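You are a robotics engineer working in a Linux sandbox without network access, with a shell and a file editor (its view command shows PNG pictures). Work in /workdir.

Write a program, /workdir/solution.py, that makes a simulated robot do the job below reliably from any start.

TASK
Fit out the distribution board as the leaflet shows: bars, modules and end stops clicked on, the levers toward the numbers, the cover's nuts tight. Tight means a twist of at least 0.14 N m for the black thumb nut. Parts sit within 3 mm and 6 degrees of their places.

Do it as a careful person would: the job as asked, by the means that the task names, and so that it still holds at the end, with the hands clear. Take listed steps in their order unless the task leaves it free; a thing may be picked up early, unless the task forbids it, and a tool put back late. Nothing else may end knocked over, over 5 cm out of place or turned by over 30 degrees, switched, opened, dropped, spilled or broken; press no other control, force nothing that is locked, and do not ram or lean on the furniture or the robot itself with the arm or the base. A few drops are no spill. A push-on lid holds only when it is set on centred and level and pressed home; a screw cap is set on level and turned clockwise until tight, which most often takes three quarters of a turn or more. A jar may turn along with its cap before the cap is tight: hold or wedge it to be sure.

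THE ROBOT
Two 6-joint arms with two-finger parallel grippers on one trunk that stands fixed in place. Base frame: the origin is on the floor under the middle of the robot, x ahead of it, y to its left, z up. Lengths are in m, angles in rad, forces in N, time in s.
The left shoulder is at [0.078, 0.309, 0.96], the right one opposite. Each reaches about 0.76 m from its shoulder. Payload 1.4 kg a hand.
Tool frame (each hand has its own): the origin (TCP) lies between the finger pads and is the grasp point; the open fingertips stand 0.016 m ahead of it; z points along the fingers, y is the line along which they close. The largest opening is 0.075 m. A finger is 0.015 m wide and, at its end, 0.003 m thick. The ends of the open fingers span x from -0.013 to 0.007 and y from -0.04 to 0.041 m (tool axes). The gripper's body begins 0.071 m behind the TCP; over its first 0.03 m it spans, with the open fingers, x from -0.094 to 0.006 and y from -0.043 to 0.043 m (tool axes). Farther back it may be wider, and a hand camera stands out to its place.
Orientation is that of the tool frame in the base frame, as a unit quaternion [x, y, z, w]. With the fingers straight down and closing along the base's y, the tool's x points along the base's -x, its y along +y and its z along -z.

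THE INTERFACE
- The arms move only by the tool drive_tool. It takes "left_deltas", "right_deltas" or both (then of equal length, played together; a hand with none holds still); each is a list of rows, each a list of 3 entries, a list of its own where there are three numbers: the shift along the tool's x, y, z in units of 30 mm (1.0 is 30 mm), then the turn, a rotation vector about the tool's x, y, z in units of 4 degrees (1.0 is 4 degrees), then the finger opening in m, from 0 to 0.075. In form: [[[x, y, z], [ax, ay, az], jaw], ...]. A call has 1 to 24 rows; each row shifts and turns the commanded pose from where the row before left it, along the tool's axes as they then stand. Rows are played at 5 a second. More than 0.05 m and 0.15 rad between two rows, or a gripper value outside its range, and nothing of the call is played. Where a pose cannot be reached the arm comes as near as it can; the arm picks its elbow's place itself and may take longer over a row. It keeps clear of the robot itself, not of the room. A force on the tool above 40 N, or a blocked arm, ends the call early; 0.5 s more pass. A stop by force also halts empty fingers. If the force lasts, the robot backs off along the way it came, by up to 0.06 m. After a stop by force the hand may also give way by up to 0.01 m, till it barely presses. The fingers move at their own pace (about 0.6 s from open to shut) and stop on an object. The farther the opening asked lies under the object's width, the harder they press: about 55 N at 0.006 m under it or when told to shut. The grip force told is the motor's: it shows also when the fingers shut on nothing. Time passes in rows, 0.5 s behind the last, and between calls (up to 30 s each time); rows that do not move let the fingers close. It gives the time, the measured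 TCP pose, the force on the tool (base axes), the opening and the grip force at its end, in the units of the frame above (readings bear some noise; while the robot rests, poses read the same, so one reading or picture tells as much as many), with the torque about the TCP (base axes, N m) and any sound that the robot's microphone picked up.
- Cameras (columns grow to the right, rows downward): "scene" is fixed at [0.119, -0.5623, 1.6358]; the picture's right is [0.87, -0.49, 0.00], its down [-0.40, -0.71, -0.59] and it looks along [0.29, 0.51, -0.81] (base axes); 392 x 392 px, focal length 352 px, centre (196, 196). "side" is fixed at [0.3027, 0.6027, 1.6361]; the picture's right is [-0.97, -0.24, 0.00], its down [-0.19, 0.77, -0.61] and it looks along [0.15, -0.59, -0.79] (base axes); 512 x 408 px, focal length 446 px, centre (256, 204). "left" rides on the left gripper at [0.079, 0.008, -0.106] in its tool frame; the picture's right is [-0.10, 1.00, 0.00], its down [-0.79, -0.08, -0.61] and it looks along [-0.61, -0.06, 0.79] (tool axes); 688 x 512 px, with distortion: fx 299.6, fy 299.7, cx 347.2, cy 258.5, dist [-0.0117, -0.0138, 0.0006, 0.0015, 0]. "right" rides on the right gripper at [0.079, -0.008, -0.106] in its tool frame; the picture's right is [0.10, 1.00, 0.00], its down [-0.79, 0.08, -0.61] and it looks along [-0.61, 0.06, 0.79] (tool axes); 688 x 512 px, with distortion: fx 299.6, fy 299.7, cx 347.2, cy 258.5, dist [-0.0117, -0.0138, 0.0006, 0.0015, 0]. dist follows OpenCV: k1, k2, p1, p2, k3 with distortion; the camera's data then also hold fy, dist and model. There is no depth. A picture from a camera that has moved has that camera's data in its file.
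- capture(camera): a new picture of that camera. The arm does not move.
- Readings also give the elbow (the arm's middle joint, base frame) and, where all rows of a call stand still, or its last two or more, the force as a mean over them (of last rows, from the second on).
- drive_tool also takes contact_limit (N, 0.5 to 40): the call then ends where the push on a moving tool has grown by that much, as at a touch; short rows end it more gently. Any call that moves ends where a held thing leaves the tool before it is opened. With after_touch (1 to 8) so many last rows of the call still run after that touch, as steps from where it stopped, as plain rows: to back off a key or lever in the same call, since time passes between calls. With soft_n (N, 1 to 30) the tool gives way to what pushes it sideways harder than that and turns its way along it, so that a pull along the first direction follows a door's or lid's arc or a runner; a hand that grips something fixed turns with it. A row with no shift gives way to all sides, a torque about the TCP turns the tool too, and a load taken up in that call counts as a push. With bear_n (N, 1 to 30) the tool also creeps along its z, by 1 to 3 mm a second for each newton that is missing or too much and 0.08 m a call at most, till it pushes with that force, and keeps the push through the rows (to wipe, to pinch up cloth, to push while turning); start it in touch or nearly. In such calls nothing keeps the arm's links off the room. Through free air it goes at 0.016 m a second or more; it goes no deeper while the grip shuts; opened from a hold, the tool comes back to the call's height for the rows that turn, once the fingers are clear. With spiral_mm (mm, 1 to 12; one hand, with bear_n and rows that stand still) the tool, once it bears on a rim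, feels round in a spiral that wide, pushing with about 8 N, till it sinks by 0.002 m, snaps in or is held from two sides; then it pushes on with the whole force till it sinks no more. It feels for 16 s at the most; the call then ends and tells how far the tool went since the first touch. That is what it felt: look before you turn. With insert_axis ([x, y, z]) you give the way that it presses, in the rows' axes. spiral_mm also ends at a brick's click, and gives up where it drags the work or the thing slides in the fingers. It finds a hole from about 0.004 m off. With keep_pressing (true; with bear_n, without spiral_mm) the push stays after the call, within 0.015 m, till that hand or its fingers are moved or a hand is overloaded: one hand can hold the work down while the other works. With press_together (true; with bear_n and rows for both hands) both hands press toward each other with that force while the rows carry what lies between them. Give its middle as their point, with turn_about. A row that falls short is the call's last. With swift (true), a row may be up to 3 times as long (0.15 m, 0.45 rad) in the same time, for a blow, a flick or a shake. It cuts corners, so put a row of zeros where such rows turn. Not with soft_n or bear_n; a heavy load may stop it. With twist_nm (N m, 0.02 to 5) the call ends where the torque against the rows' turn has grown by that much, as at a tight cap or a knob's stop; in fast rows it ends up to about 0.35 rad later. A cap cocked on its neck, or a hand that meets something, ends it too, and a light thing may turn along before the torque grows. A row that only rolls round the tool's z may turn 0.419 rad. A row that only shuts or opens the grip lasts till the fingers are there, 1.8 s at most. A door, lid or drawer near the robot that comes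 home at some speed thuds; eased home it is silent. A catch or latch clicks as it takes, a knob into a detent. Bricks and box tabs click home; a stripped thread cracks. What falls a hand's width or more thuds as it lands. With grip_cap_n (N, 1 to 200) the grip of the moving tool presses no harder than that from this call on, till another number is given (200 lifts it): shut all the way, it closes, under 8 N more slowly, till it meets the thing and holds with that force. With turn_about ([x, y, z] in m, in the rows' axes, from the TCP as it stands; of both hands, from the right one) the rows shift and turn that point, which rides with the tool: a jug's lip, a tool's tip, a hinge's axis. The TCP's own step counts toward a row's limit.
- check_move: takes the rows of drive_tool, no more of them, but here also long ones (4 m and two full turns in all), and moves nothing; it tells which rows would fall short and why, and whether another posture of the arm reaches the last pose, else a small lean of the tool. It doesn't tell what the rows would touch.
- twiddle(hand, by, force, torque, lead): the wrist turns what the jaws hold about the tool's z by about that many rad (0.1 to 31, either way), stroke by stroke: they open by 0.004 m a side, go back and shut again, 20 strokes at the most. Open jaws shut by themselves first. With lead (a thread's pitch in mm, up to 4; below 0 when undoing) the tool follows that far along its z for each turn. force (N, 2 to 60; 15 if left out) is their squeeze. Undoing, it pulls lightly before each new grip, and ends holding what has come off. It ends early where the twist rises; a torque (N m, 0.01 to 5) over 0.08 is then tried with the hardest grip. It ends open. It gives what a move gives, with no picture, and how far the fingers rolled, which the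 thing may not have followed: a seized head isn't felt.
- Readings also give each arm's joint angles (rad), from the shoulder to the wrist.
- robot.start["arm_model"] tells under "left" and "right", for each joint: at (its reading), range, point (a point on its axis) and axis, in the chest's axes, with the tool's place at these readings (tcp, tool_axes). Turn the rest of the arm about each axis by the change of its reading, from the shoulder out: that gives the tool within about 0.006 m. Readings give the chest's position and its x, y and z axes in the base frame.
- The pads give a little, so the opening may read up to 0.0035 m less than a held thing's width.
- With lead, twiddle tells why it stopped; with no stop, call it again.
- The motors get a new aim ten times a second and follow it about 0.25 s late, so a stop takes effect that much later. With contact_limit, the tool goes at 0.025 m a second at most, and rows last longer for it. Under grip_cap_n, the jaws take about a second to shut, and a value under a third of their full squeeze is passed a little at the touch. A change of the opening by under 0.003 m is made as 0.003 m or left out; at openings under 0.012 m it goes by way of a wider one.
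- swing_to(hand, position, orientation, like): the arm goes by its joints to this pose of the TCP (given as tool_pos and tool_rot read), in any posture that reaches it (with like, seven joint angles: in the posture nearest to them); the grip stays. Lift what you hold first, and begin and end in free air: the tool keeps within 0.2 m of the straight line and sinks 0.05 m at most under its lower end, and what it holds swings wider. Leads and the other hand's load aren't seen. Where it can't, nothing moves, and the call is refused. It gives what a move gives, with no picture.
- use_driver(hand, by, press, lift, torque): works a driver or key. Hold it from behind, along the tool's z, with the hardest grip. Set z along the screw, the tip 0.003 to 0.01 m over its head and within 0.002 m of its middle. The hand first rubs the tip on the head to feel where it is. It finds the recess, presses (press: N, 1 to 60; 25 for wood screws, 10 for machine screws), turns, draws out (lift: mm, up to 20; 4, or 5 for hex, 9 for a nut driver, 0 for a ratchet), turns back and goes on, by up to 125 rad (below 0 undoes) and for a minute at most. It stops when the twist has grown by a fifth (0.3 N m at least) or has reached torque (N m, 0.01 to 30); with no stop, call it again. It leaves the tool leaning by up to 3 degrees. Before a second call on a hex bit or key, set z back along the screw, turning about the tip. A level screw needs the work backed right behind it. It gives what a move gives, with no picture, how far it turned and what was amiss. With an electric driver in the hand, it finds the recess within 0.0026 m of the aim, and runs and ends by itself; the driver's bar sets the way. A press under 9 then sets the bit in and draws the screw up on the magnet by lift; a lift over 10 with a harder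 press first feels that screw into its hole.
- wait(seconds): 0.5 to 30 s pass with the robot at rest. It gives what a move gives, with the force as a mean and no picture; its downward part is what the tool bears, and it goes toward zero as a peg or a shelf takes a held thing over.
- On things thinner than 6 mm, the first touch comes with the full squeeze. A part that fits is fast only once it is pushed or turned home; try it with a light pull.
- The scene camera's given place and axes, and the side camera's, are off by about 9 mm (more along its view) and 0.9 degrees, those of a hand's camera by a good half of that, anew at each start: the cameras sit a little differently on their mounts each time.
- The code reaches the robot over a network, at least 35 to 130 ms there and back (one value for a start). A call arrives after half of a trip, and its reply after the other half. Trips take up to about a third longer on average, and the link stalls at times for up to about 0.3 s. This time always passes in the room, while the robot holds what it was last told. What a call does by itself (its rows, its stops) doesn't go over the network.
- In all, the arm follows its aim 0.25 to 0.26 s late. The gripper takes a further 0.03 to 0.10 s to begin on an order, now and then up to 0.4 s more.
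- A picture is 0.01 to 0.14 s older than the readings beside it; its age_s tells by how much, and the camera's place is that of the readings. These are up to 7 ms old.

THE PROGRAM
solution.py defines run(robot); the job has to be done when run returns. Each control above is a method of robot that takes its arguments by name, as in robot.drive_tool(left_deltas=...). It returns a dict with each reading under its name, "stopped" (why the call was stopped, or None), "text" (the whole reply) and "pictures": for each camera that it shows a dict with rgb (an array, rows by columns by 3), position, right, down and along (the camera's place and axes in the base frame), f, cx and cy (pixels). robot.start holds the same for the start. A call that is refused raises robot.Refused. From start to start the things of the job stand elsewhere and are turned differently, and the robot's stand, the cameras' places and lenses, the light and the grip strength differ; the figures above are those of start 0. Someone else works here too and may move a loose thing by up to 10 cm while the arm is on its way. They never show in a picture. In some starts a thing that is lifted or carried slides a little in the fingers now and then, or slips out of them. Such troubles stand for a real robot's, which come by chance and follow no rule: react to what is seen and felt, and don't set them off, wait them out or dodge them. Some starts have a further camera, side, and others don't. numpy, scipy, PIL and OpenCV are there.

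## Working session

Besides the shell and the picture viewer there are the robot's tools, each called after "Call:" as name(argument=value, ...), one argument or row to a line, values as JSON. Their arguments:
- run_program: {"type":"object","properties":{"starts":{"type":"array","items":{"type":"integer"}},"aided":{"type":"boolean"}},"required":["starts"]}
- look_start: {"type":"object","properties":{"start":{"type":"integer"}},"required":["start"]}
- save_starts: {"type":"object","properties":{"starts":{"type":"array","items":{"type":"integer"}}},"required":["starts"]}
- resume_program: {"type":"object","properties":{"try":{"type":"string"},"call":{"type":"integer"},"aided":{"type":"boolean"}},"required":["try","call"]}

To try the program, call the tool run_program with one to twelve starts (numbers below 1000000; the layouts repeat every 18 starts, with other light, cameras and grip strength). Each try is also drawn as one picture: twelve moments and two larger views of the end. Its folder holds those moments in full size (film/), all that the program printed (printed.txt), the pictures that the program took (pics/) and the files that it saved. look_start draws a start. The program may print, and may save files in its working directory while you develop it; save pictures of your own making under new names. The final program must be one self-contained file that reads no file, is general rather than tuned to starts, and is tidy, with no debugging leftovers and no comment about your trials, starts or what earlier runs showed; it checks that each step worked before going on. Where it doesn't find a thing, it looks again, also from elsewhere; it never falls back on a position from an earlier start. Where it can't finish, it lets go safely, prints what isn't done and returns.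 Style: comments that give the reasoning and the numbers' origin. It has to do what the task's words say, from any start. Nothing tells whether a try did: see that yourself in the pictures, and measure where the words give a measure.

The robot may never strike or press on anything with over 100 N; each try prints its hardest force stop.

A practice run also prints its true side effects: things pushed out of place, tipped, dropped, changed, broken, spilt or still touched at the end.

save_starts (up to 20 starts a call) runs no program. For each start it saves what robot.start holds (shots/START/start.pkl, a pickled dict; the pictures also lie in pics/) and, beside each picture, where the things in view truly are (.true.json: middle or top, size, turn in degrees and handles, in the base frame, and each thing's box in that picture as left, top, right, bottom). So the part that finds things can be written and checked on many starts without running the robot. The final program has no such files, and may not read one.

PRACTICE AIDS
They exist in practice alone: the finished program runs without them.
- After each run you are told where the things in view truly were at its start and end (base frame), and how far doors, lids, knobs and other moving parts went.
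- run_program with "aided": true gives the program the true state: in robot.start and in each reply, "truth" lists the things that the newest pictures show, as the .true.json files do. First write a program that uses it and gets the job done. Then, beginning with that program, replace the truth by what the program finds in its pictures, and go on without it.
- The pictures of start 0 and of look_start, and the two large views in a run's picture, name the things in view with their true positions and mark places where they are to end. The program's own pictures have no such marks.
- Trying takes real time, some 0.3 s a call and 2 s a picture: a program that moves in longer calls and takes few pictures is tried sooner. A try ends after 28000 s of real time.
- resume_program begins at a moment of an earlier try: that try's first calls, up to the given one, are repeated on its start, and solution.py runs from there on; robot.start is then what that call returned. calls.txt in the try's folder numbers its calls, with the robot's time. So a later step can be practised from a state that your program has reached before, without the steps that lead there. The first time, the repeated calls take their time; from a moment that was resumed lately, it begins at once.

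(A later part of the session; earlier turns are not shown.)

```bash
cd /workdir; cat src/g_arm.py; cat dev/dv.py
```

```text
# ---------------------------------------------------------------------------
# Moving an arm
# ---------------------------------------------------------------------------
ROW_SHIFT, ROW_TURN, ROWS_PER_CALL = 0.045, 0.135, 24  # a tenth under the limits of a row
WIDE_OPEN = 0.075
STIFFNESS = np.array([80.0, 80, 80, 10, 10, 10])  # N m/rad; fits the force readings against command minus angle


class Trouble(Exception):
    """A step did not go as planned; the caller looks again and retries."""


def camera_pose(picture):
    U, _, V = np.linalg.svd(np.column_stack([picture["right"], picture["down"], picture["along"]]))
    return pose(picture["position"], U @ V)


class Lag:
    """How far the joints stop short of their commands, learnt at each move by a Kalman filter.

    The lag is a bias from the weight (6), friction against the way each joint turns (6), and a wander of the
    commanded point by about a millimetre that fades within some rows (3).
    """

    WANDER = 1.3 * MM
    USUAL = np.array([0, -5, 0, 0, 0, 0, 2.5, 15.5, 9, 9, 7, 5, 0, 0, 0]) * 1e-3
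    SPREAD = np.concatenate([np.array([1.5, 5, 5, 4, 2, 2]) * 1e-3, 0.3 * USUAL[6:12], [WANDER] * 3])

    def __init__(self, side):
        self.side = side
        self.x = self.USUAL.copy()
        self.P = np.diag(self.SPREAD ** 2)

    def effects(self, q, way):
        J = jacobian(self.side, q)
        return np.hstack([np.eye(6), np.diag(way), np.linalg.solve(J.T @ J + 1e-4 * np.eye(6), J.T)[:, :3]])

    def command(self, q, step):
        """The command that ends a step at q. A joint that hardly turns is left in the middle of its friction."""
        return q + self.effects(q, np.clip(step / 2e-3, -1, 1)) @ self.x

    def fade(self, rows, travel):
        keep = 0.9 ** (rows + 1)
        self.x[12:] *= keep
        self.P[12:] *= keep
        self.P[:, 12:] *= keep
        self.P[12:, 12:] += np.eye(3) * (1 - keep ** 2) * self.WANDER ** 2
        self.P[:6, :6] += np.diag(np.array([1, 25, 25, 16, 4, 1]) * 1e-6 * (0.01 + min(travel, 1.0)))

    def learn(self, q, command, step, last_step):
        """Only joints that turned, or that stick beyond their friction, tell anything; a brisk stop tells less."""
        off = command - self.command(q, np.zeros(6))
        use = (step * np.sign(off) > 2.5e-3) | (np.abs(off) > self.x[6:12])
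        H = self.effects(q, np.sign(off))[use]
        S = H @ self.P @ H.T + np.diag(2e-3 ** 2 + (0.15 * last_step[use]) ** 2)
        miss = (command - q)[use] - H @ self.x
        if miss @ np.linalg.solve(S, miss) < 60:  # else something was in the way
            gain = self.P @ H.T @ np.linalg.inv(S)
            self.x = np.clip(self.x + gain @ miss, self.USUAL - 3 * self.SPREAD, self.USUAL + 3 * self.SPREAD)
            self.P -= gain @ H @ self.P


class Arm:
    def __init__(self, robot, name, calibration):
        self.robot, self.name, self.calibration = robot, name, calibration
        self.side = 1 if name == "left" else -1
        self.held, self.grip = None, None  # the thing in the hand, and its pose in the tool frame
        self.first_grip, self.grip_doubt = None, 0.0  # that pose as first known, and within how many mm or degrees
        self.holding, self.closed = 0.0, 0.0  # its width, and the reading when the jaws had shut on it
        self.read(robot.start)
        self.mount = inv(forward(self.side, self.q)) @ camera_pose(robot.start["pictures"][name])
        self.aim = forward(self.side, self.q)  # the commanded pose, which the rows start from
        self.jaw = WIDE_OPEN
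        self.command = self.q.copy()
        self.adrift = False  # the commanded pose is only guessed
        self.lag = Lag(self.side)
        self.other = None
        self.clicked = False  # the last sound from a clip was its taking, not its letting go

    def read(self, reply):
        """The joint angles are told to about 1 mrad and the TCP to 0.1 mm: use both."""
        T = pose(reply[self.name + "_tool_pos"], Rotation.from_quat(reply[self.name + "_tool_rot"]).as_matrix())
        q = np.delete(reply[self.name + "_joint angles"], 2)
        weight = np.array([10.0, 10, 10, 1, 1, 1])
        J = jacobian(self.side, q) * weight[:, None]
        miss = twist_between(forward(self.side, q), T) * weight
        self.q = q + np.linalg.solve(J.T @ J + 0.3 * np.eye(6), J.T @ miss)
        self.width = reply[self.name + "_gripper_width"]
        self.force = np.array(reply[self.name + "_contact_force"])
        self.torque = np.array(reply[self.name + "_ft_torque"])
        self.carry()

    def tool(self):
        return self.calibration.tool(self.side, self.q)

    def carry(self):
        if self.held:
            self.held.T = self.tool() @ self.grip

    def has_lost(self):
        return self.held is not None and self.width < self.closed - 2.5 * MM

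    def lose_track(self):
        """A stop, or a routine of the robot's own, has moved the commanded pose to about where the tool is."""
        self.command, self.aim, self.adrift = self.q, forward(self.side, self.q), True

    def regain_track(self):
        """Rows are relative, but a swing sets the commanded pose outright. If it is refused, a later one will do."""
        T = forward(self.side, self.command)
        with contextlib.suppress(self.robot.Refused):
            self.read(self.robot.swing_to(hand=self.name, position=T[:3, 3].tolist(), like=np.insert(self.q, 2, 0).tolist(),
                                          orientation=Rotation.from_matrix(T[:3, :3]).as_quat().tolist()))
            self.aim, self.adrift = T, False

    def bodies(self, T=None, jaw=None):
        """The hand, the forearm and what is held, with the tool at T."""
        T = self.tool() if T is None else T
        held = [Body(self.held.shape, T @ self.grip)] if self.held else []
        return hand_at(self.side, T, self.width if jaw is None else jaw) + links_at(self.side, T) + held

    def set_jaw(self, opening, **options):
        self.jaw = min(opening, WIDE_OPEN)
        self.lag.fade(1, 0)
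        return play({self: [self.command]}, **options)

    def rows(self, commands, jaw):
        rows = []
        for q in commands:
            T = forward(self.side, q)
            step = inv(self.aim) @ T
            rows.append([(step[:3, 3] / 0.03).tolist(), (rotvec(step[:3, :3]) / (4 * DEG)).tolist(), float(jaw)])
            self.aim, self.command = T, q
        return rows

    def lead(self, path):
        """Commands that make the joints themselves follow a path of angles."""
        return [self.lag.command(q, q - before) for before, q in zip([self.q] + path, path)]

    def follow(self, path, free=True, **options):
        """Go along a path. Only a move that ends in free air tells the lag."""
        before = self.q
        self.lag.fade(len(path) - 1, np.abs(path[-1] - before).max())
        reply = play({self: self.lead(path)}, **options)
        if free and not self.adrift:
            self.lag.learn(self.q, self.command, self.q - before, path[-1] - ([before] + path)[-2])
        return reply

    def push(self, q, force, point):
        """How much farther than q to command each joint so that a point of the tool, held up, pushes with this force."""
        q = q + self.calibration.zeros(self.side)
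        return jacobian(self.side, q).T @ np.concatenate([force, cross(forward(self.side, q)[:3, :3] @ point, force)]) / STIFFNESS

    def motors(self, T):
        q, room = self.calibration.motors(self.side, T)
        if room < 0.005:
            raise Trouble("the %s arm cannot reach there" % self.name)
        return q

    def line(self, T, step, start=None):
        """Joint angles along the straight line from where the tool is to the pose T, a step (m) apart."""
        start = self.tool() if start is None else start
        way = twist_between(start, T)
        count = max(1, math.ceil(max(norm(way[:3]), 0.2 * norm(way[3:])) / step))
        return [self.motors(blend(start, T, (k + 1) / count)) for k in range(count)]

    def nudge(self, T, point, height=0.3):
        """Joint angles a small step nearer to T. The place of one point of the tool counts most, and the sticky
        second and fifth joints are spared where the others can do it with a slight tilt."""
        tool = self.tool()
        J = jacobian(self.side, self.q + self.calibration.zeros(self.side))
        J[:3] -= skew(tool[:3, :3] @ point) @ J[3:]
        want = np.concatenate([apply(T, point) - apply(tool, point), twist_between(tool, T)[3:]])
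        weight = np.array([1, 1, height, 0.05, 0.05, 0.05]) ** 2
        step = np.linalg.solve(J.T * weight @ J + np.diag([0, 0.15, 0.02, 0, 0.045, 0]) ** 2, J.T * weight @ want)
        return self.q + step * (1, 1, 0.75, 0.8, 1, 1)  # the third and fourth overshoot when they break loose

    def settle(self, T, tolerance, point=PAD, tries=5, height=0.3):
        """Nudge until a point of the tool is within the tolerance of its goal; a miss in height counts only in part."""
        miss = np.inf
        for attempt in range(tries + 1):
            tool, before = self.tool(), miss
            miss = max(norm((apply(T, point) - apply(tool, point)) * (1, 1, height)), 0.04 * norm(twist_between(tool, T)[3:]))
            if DEBUG and (attempt == tries and miss > tolerance or DEBUG > 1): print('   settle', attempt, (apply(tool, point) - apply(T, point)) / MM, 'miss %.1f' % (miss / MM), 'room %.2f' % self.calibration.motors(self.side, T)[1], self.force)
            if miss < tolerance or attempt == tries or min(miss, before) > 6 * MM and attempt:  # the last: it is blocked
                return miss
            self.follow(self.line(T, 5 * MM) if miss > 4 * MM else [self.nudge(T, point, height)])

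    def within_limits(self, commands):
        """The commands with further ones between them where a step would be too long for a row."""
        result, last, T = [], self.command, self.aim
        for q in commands:
            q = np.clip(q, np.maximum(LOWEST, (-9, -9, FOREARM_BEND + 0.03, -9, -9, -9)) + 0.005, HIGHEST - 0.005)
            count = 1
            while True:
                between = last + np.outer(np.arange(1, count + 1) / count, q - last)
                stack = [T] + list(forward(self.side, between))
                steps = np.array([twist_between(a, b) for a, b in zip(stack, stack[1:])])
                if np.linalg.norm(steps[:, :3], axis=1).max() < ROW_SHIFT and np.linalg.norm(steps[:, 3:], axis=1).max() < ROW_TURN:
                    break
                count += 1
            result += list(between)
            last, T = q, stack[-1]
        return result

    def picture(self):
        return self.robot.capture(camera=self.name)["pictures"][self.name]


def play(commands, **options):
    """Send lists of joint commands, one for each row, to one arm or both at once; gives the last reply.

    A stop is a trouble unless the options ask for one.
    """
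    commands = {arm: arm.within_limits(qs) for arm, qs in commands.items()}
    length, first = max(len(qs) for qs in commands.values()), next(iter(commands))
    calls = -(-length // ROWS_PER_CALL)
    for k in range(calls):
        part = range(k * length // calls, (k + 1) * length // calls)
        rows = {arm.name + "_deltas": arm.rows([qs[min(i, len(qs) - 1)] for i in part], arm.jaw)
                for arm, qs in commands.items()}
        if DEBUG: q_before = {arm: arm.q for arm in commands}
        try:
            reply = first.robot.drive_tool(**rows, **options)
        except first.robot.Refused as reason:
            for arm in commands:
                arm.lose_track()
            raise Trouble("a move was refused: %s" % reason) from None
        first.read(reply)
        first.other.read(reply)
        if DEBUG: record_move(commands, part, q_before, reply)
        for sound in re.findall("snap|pop", reply.get("heard") or ""):
            first.clicked = sound == "snap"
        short = [arm for arm in commands if any(key.startswith(arm.name) and "out of reach" in key for key in reply)]
        for arm in commands if reply["stopped"] else short:
            arm.lose_track()
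        for arm in commands:
            if arm.has_lost():
                raise Trouble("the %s has slipped from the %s hand" % (arm.held.kind.name, arm.name))
        if short:
            raise Trouble("the %s arm fell short" % short[0].name)
        if reply["stopped"] and not options:
            raise Trouble("the %s arm was stopped: %s" % (first.name, reply["stopped"]))
        if reply["stopped"]:
            break
    return reply
"""development helpers"""
import sys,pickle,glob,os,time
for _f in sorted(glob.glob('/workdir/src/[a-y]_*.py')): exec(compile(open(_f).read(),_f,'exec'))
DEBUG=False
np.set_printoptions(precision=3,suppress=True,linewidth=170)
def cam_pose(p): 
    U,_,V=np.linalg.svd(np.column_stack([p['right'],p['down'],p['along']])); return pose(p['position'],U@V)
def grid(ims,n):
    ims=list(ims); h=max(i.shape[0] for i in ims); w=max(i.shape[1] for i in ims)
    ims=[cv2.copyMakeBorder(i,0,h-i.shape[0],0,w-i.shape[1],0) for i in ims]
    while len(ims)%n: ims.append(np.zeros_like(ims[0]))
    return np.vstack([np.hstack(ims[i:i+n]) for i in range(0,len(ims),n)])
def overlay(view,bodies,others,table,size=None,s=2,label='',pad=25,gamma=1.0,full=False):
    es=[Edges(view,[b],[o for o in list(bodies)+list(others) if o is not b],table,limit=3000) for b in bodies]
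    uv=np.vstack([view.project(e.P) for e in es])
    x0=y0=0; x1,y1=view.size
    if len(uv) and not full:
        x0,y0=np.maximum(uv.min(0)-pad,0).astype(int); x1,y1=np.minimum(uv.max(0)+pad,view.size).astype(int)
    if size: s=min(size[0]/(x1-x0),size[1]/(y1-y0))
    im=np.ascontiguousarray(view.rgb[y0:y1,x0:x1,::-1])
    if gamma!=1: im=(255*(im/255.)**gamma).astype('u1')
    im=cv2.resize(im,None,fx=s,fy=s,interpolation=cv2.INTER_CUBIC)
    for e in es:
        if not len(e): continue
        uv,n,_=e.in_picture(view,e.P)
        for u,m in zip(uv,n):
            c=(u-[x0,y0]+0.5)*s-0.5; t=np.array([-m[1],m[0]])*2
            cv2.line(im,tuple(np.round((c-t)*16).astype(int)),tuple(np.round((c+t)*16).astype(int)),(255,0,255),1,cv2.LINE_AA,4)
    im=np.ascontiguousarray(im[::-1,::-1]); cv2.putText(im,label,(3,14),0,0.5,(0,255,255),1); return im
def rectify(view,T,xr,yr,z,res,grid_mm=10):
    """picture on plane z of frame T; X up, Y left (mm)"""
    xs=np.arange(xr[1],xr[0],-res); ys=np.arange(yr[1],yr[0],-res)
    P=np.stack(np.broadcast_arrays(xs[:,None],ys[None,:],float(z)),-1)*MM
    uv=view.project(apply(T,P)).astype('f4'); im=cv2.remap(np.ascontiguousarray(view.rgb[...,::-1]),uv[...,0],uv[...,1],cv2.INTER_CUBIC)
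    if grid_mm:
      for x in range(int(np.ceil(xr[0]/grid_mm))*grid_mm,int(xr[1]),grid_mm):
        cv2.putText(im,str(x),(0,int((xr[1]-x)/res)+4),0,0.35,(0,255,255))
        for y in range(int(np.ceil(yr[0]/grid_mm))*grid_mm,int(yr[1]),grid_mm): cv2.circle(im,(int(round((yr[1]-y)/res)),int(round((xr[1]-x)/res))),1,(255,0,255),-1)
      for y in range(int(np.ceil(yr[0]/grid_mm))*grid_mm,int(yr[1]),grid_mm): cv2.putText(im,str(y),(int((yr[1]-y)/res)-8,10),0,0.35,(0,255,255))
    return im
def refit_planes(shape,items,table,fixed=(),iters=4,sig=1.5,verbose=True,ps=0.01):
    """items: (view, T, others). Free offsets of all planes, with per-view poses. Prints changes."""
    nP=len(shape.planes); d=np.zeros(nP); tw=np.zeros((len(items),6))
    E=[Edges(v,[Body(shape,T)],o,(table if table is not None else T),limit=3000) for v,T,o in items]
    for it in range(iters):
        span=[4,3,2.5,2,2,2][it]; N=nP+6*len(items); rows=[];res=[];ws=[]
        for k,((v,T,o),e) in enumerate(zip(items,E)):
            src=shape.source[e.index]; i1=shape.first[src[:,0]]+src[:,1]; i2=shape.first[src[:,0]]+src[:,2]
            A=np.stack([shape.planes[i1,:3],shape.planes[i2,:3]],1).astype(float); Ai=T[:3,:3]@np.linalg.pinv(A)
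            P=e.P+Ai[:,:,0]*d[i1,None]+Ai[:,:,1]*d[i2,None]; P=apply(twisted(np.eye(4),tw[k],T[:3,3]),P)
            off,found,gain=e.measure(v,P,span); J=np.zeros((len(P),N)); r=np.arange(len(P))
            J[r,i1]=np.einsum('ij,ij->i',Ai[:,:,0],e.side)*gain; J[r,i2]=np.einsum('ij,ij->i',Ai[:,:,1],e.side)*gain
            J[:,nP+6*k:nP+6*k+6]=np.hstack([e.side,np.cross(P-T[:3,3],e.side)])*gain[:,None]
            rows.append(J); res.append(off); ws.append(found**2*e.weight*4)
        J=np.vstack(rows); r=np.concatenate(res); w0=np.concatenate(ws)
        pr=np.r_[np.full(nP,1/(sig*MM)**2),np.tile([1/ps**2]*3+[1/.03**2]*3,len(items))]
        for k,s in enumerate(shape.solids):
            sl=slice(shape.first[k],shape.first[k]+len(s.planes))
            if s.print_only: pr[sl][np.abs(s.planes[:,2])>.9]=1e10
        for k,n in fixed:
            s=shape.solids[k]; pr[shape.first[k]:shape.first[k]+len(s.planes)][np.abs(s.planes[:,:3]@n)>.9]=1e11
        x=np.r_[d,tw.ravel()]; st=np.zeros(N)
        for _ in range(4):
            w=w0/(1+((r-J@st)/(0.35*span))**2)**2; H=J.T@(J*w[:,None])+np.diag(pr); st=np.linalg.solve(H,J.T@(w*r)-pr*x)
        x+=st; d=x[:nP]; tw=x[nP:].reshape(-1,6)
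    sd=np.sqrt(np.diag(np.linalg.inv(H)))[:nP]; names=list(COLOURS)
    for k,s in enumerate(shape.solids):
        if s.smooth and len(s.planes)>8:
            sl=slice(shape.first[k],shape.first[k]+len(s.planes)); n=s.planes[:,:3]; m=np.abs(n[:,2])<.5
            W=1/sd[sl][m]; c=np.linalg.lstsq(np.c_[n[m,:2],np.ones(m.sum())]*W[:,None],d[sl][m]*W,rcond=None)[0]
            top=np.argmax(n[:,2]); print(k,names[s.paint],'rod centre',np.round((s.corners.mean(0)[:2]+c[:2])*1e3,1),'dr %.1f'%(c[2]*1e3),'top %.1f'%((s.corners[:,2].max()+d[sl][top])*1e3)); continue
        out=[]
        for ax in range(3):
            for sg in(-1,1):
                j=np.argmax(s.planes[:,ax]*sg); g=shape.first[k]+j
                out.append(('%6.1f'%(sg*(-s.planes[j,3]+d[g])*1e3))+('?' if sd[g]>0.6*MM else ' '))
        print('%2d %-8s'%(k,names[s.paint]),'x',out[0],out[1],'y',out[2],out[3],'z',out[4],out[5])
    return [twisted(T,t) for (v,T,o),t in zip(items,tw)]
def logged(fn):
    import traceback
    def run(robot):
        sys.stdout=open('log.txt','w',buffering=1); t0=time.time()
        try: fn(robot)
        except Exception: traceback.print_exc(file=sys.stdout); sys.__stdout__.write('EXC\n')
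        print('wall %.0f cpu %.0f'%(time.time()-t0,time.process_time()))
    return run
def make_arms(robot):
    cal=Calibration(); L,R=Arm(robot,'left',cal),Arm(robot,'right',cal); L.other,R.other=R,L; return cal,L,R
class Counted:
    """robot wrapper that counts calls and logs them"""
    def __init__(s,robot,n=0): s.__dict__.update(robot=robot,n=n,verbose=False,t=0)
    def __getattr__(s,k):
        v=getattr(s.robot,k)
        if not callable(v) or k=='Refused': return v
        def f(**kw):
            if s.n>s.__dict__.get('limit',1e9): raise Watchdog()
            s.n+=1; r=v(**kw); s.t=r.get('time_s',s.t); s.truth=r.get('truth',s.__dict__.get('truth'))
            extra={x:r[x] for x in r if not x.startswith(('left_','right_','chest','left joints allow','right joints allow','taken')) and x not in('time_s','text','pictures','stopped','truth','stops so far')}
            if extra or r.get('stopped'): print('   [call %d %s]'%(s.n,k),r.get('stopped'),extra)
            return r
        return f
def _ids():
    d={'kind:'+k:v for k,v in KINDS.items()}; d.update({'shape:'+k:v.shape for k,v in KINDS.items()}); d.update(basekind=BASE_KIND,base=BASE,rest=REST); return d
def save_state(name,obj,robot):
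    ids={id(v):k for k,v in _ids().items()}; ids[id(robot)]='robot'
    class P(pickle.Pickler):
        def persistent_id(s,o): return ids.get(id(o))
    P(open(name+'.state','wb')).dump((obj,robot.n)); print('STATE',name,'at call',robot.n,'t',robot.t)
def load_state(path,robot):
    ids=_ids(); ids['robot']=robot
    class U(pickle.Unpickler):
        def persistent_load(s,k): return ids[k]
    obj,robot.n=U(open(path,'rb')).load(); return obj
class Stub: pass
def offline(state,start):
    """load a state offline; gives (obj, viewer) where viewer(path, jaw) makes a View from a saved picture"""
    import json
    robot=Stub(); robot.start=pickle.load(open(f'/workdir/shots/{start}/start.pkl','rb'))
    o=load_state(state,robot); sc=o[0] if isinstance(o,tuple) else o
    cal,L,R=make_arms(robot); m0={'left':L.mount,'right':R.mount}
    def viewer(path,jaw):
        p=json.load(open(path.replace('.png','.json'))); p['rgb']=cv2.imread(path)[...,::-1].copy()
        a=[a for a in sc.arms if a.name in os.path.basename(path)][0]
        a.q=inverse(a.side,camera_pose(p)@inv(m0[a.name]))[0]; a.width=jaw
        return sc.view(a,p)
    return o,viewer

def where(arm,S):
    d=inv(S)@arm.tool()@arm.grip; tr=[np.array(t['centre']) for t in arm.robot.__dict__.get('truth') or [] if arm.held and arm.held.kind.name.split()[-1] in t['name']]; tr=min(tr,key=lambda c:norm(c-arm.held.middle())) if tr else ''
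    return 'off %s turn %s F %s w %.1f %s'%((d[:3,3]/MM).round(1),(rotvec(d[:3,:3])/DEG).round(1),arm.force,arm.width/MM,tr)
def show_steps(steps):
    return ' '.join('%s%s%d/%d'%(x.verb[:2],x.arm.name[0].upper(),round(np.degrees(np.arccos(np.clip(-(x.T@x.grasp@leaning(x.lean))[2,2],-1,1)))),round(x.width/MM))+'!'*bool(x.room<.01)+('~%d'%round(x.lean/DEG) if x.lean else '') for x in steps)
def debug_picture(scene,view):
    """remember the believed state with each picture, to draw overlays offline"""
    n=view.arm.robot.n
    st=dict(n=n,arm=view.arm.name,T=view.T,f=view.f,centre=view.centre,k=view.k,base=scene.base.T,things=[(t.kind.name,t.T,t.fitted,t.flat) for t in scene.things],hand=[b.T for b in view.hand],stand=[f.T for f in scene.fixtures],jpg=cv2.imencode('.jpg',view.rgb[...,::-1],[1,95])[1])
    pickle.dump(st,open('looks.pkl','ab')); print('   [look %d %s]'%(n,view.arm.name))
def dev_run(robot,resume=None,first=0,last=99,per_part=170,go_on=0):
    """the job with checkpoints"""
    robot=Counted(robot)
    scene=load_state(resume,robot) if resume else Scene(robot)
    if not resume and not begin(scene): return
    for k,(name,place) in list(enumerate(SEATS))[first:last]:
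        print('=====',k,name); save_state('p%d'%k,scene,robot); robot.limit=robot.n+per_part
        try: ok=install(scene,KINDS[name],seat_of(scene,place))
        except Watchdog: ok=False; print('WATCHDOG')
        if not ok:
            print('GAVE UP',name); go_on-=1
            if go_on<0: break
    else: save_state('p%d'%(k+1),scene,robot)
    robot.limit=robot.n+80; leave(scene); print('END t=%.0f calls %d'%(robot.t,robot.n))
    return scene

def grip_change(a,b):
    d=b@inv(a); return '%s%s'%(((apply(d,PAD)-PAD)/MM).round(1),(rotvec(d[:3,:3])/DEG).round(1))
def record_move(commands,part,q_before,reply):
    import inspect
    who=[f.function for f in inspect.stack(0)[2:5]]
    for a,qs in commands.items():
        pickle.dump(dict(n=a.robot.n,side=a.side,before=q_before[a],cmds=[qs[min(i,len(qs)-1)] for i in part],after=a.q,who=who,x=a.lag.x.copy(),held=a.held and a.held.kind.name,force=a.force,torque=a.torque,stopped=reply['stopped'],t=reply['time_s']),open('moves.pkl','ab'))
class Watchdog(Exception): pass

def truth_of(arm,thing,word,T=None):
    """true centre of the nearest thing with that word in its name, minus the believed one; board axes via the cover"""
    tr=arm.robot.__dict__.get('truth') or []
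    c=[np.array(t['centre']) for t in tr if word in t['name']]
    return min(c,key=lambda x:norm(x-thing.middle())) if c else None

def strip_test(arm,nut):
    arm.set_jaw(0.005,grip_cap_n=200)
    for k in range(3):
        tools=[twisted(arm.tool(),np.r_[0,0,0,0,0,-k*4*DEG],nut.middle()) for k in range(1,5)]
        try: arm.follow([arm.motors(T) for T in tools],free=False)
        except Trouble as e: print('   *',e); break
        print('   * full grip twist %.2f'%(arm.torque+cross(arm.tool()[:3,3]-nut.middle(),arm.force))[2],[t['yaw'] for t in arm.robot.truth or [] if 'nut' in t['name']])

def upgrade(sc):
    sc.__dict__.setdefault('surveyed',True); sc.__dict__.setdefault('letdowns',[]); return sc
_load_state=load_state
def load_state(path,robot): return upgrade(_load_state(path,robot))

def emulate_slips(chance):
    """practice only: open the jaws at a random row early in some carries, to try the recovery"""
    import inspect
    rng=np.random.default_rng(); G=globals(); real_play,real_grip,real_rows=play,grip,Arm.rows
    def grip_(arm,thing,step):
        arm.fate=int(rng.integers(3,24)) if step.verb=='pick' and rng.random()<chance else 10**9
        return real_grip(arm,thing,step)
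    def rows_(arm,commands,jaw):
        r=real_rows(arm,commands,jaw)
        for x in r[arm.__dict__.get('open_at',99):]: x[2]=min(0.075,arm.holding+0.016)
        return r
    def play_(commands,**options):
        arm=next(iter(commands))
        if arm.held and inspect.stack(0)[2].function in('rise','travel'):
            qs=arm.within_limits(commands[arm]); k=arm.__dict__.get('fate',10**9)
            if k<min(len(qs),21):
                arm.open_at=k; arm.fate=10**9
                try: real_play({arm:(qs+qs[-1:]*3)[:k+3]})
                finally: arm.open_at=99
                arm.closed=1.0; print('DROP',arm.held.kind.name,arm.held.middle(),'height %.0f'%(height_of([arm.held])/MM),'call',arm.robot.n)
                raise Trouble('the %s has slipped (emulated)'%arm.held.kind.name)
            arm.fate=max(0,k-len(qs))
        return real_play(commands,**options)
    G['play'],G['grip'],Arm.rows=play_,grip_,rows_

def pics_of(run):
    """call number -> picture file"""
    run=glob.glob('/workdir/runs/*%s'%run)[-1]
    pics=[p for n,p in sorted((int(os.path.basename(p).split('_')[0]),p) for p in glob.glob(f'{run}/pics/*.png')) if n]
    calls=[int(l.split()[0]) for l in open(run+'/calls.txt') if 'capture' in l]
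    assert len(pics)==len(calls),(len(pics),len(calls))
    return dict(zip(calls,pics))
def survey_pics(run,after):
    P=pics_of(run); ns=[n for n in P if n>after]
    for i in range(len(ns)-11):
        if all(ns[i+2*k]+1==ns[i+2*k+1] for k in range(6)): return [P[n] for n in ns[i:i+12]],ns[i+11]

def after_drop(run,call):
    """the scene and the views of the first survey after a call; the state is the one saved after that survey"""
    d=glob.glob('/workdir/runs/*%s'%run)[-1]; pics,last=survey_pics(run,call)
    ns=sorted(int(os.path.basename(p)[1:-6]) for p in glob.glob(d+'/a*.state'))
    sc,viewer=offline(d+'/a%d.state'%max(n for n in ns if n<=call),int(d.split('start')[1]))
    for a in sc.arms: a.held=None
    views=[]
    for l,r in zip(pics[::2],pics[1::2]):
        viewer(r,.05); views.append([viewer(l,.05),viewer(r,.05)])
    views=[v for k in (0,3,4,2,5,1) for v in views[k]]
    return sc,views,viewer
def drop_thing(sc,name,near):
    t=min((t for t in sc.things if t.kind.name==name and not t.fitted),key=lambda t:norm(t.middle()[:2]-near)); sc.things.remove(t); return t
```

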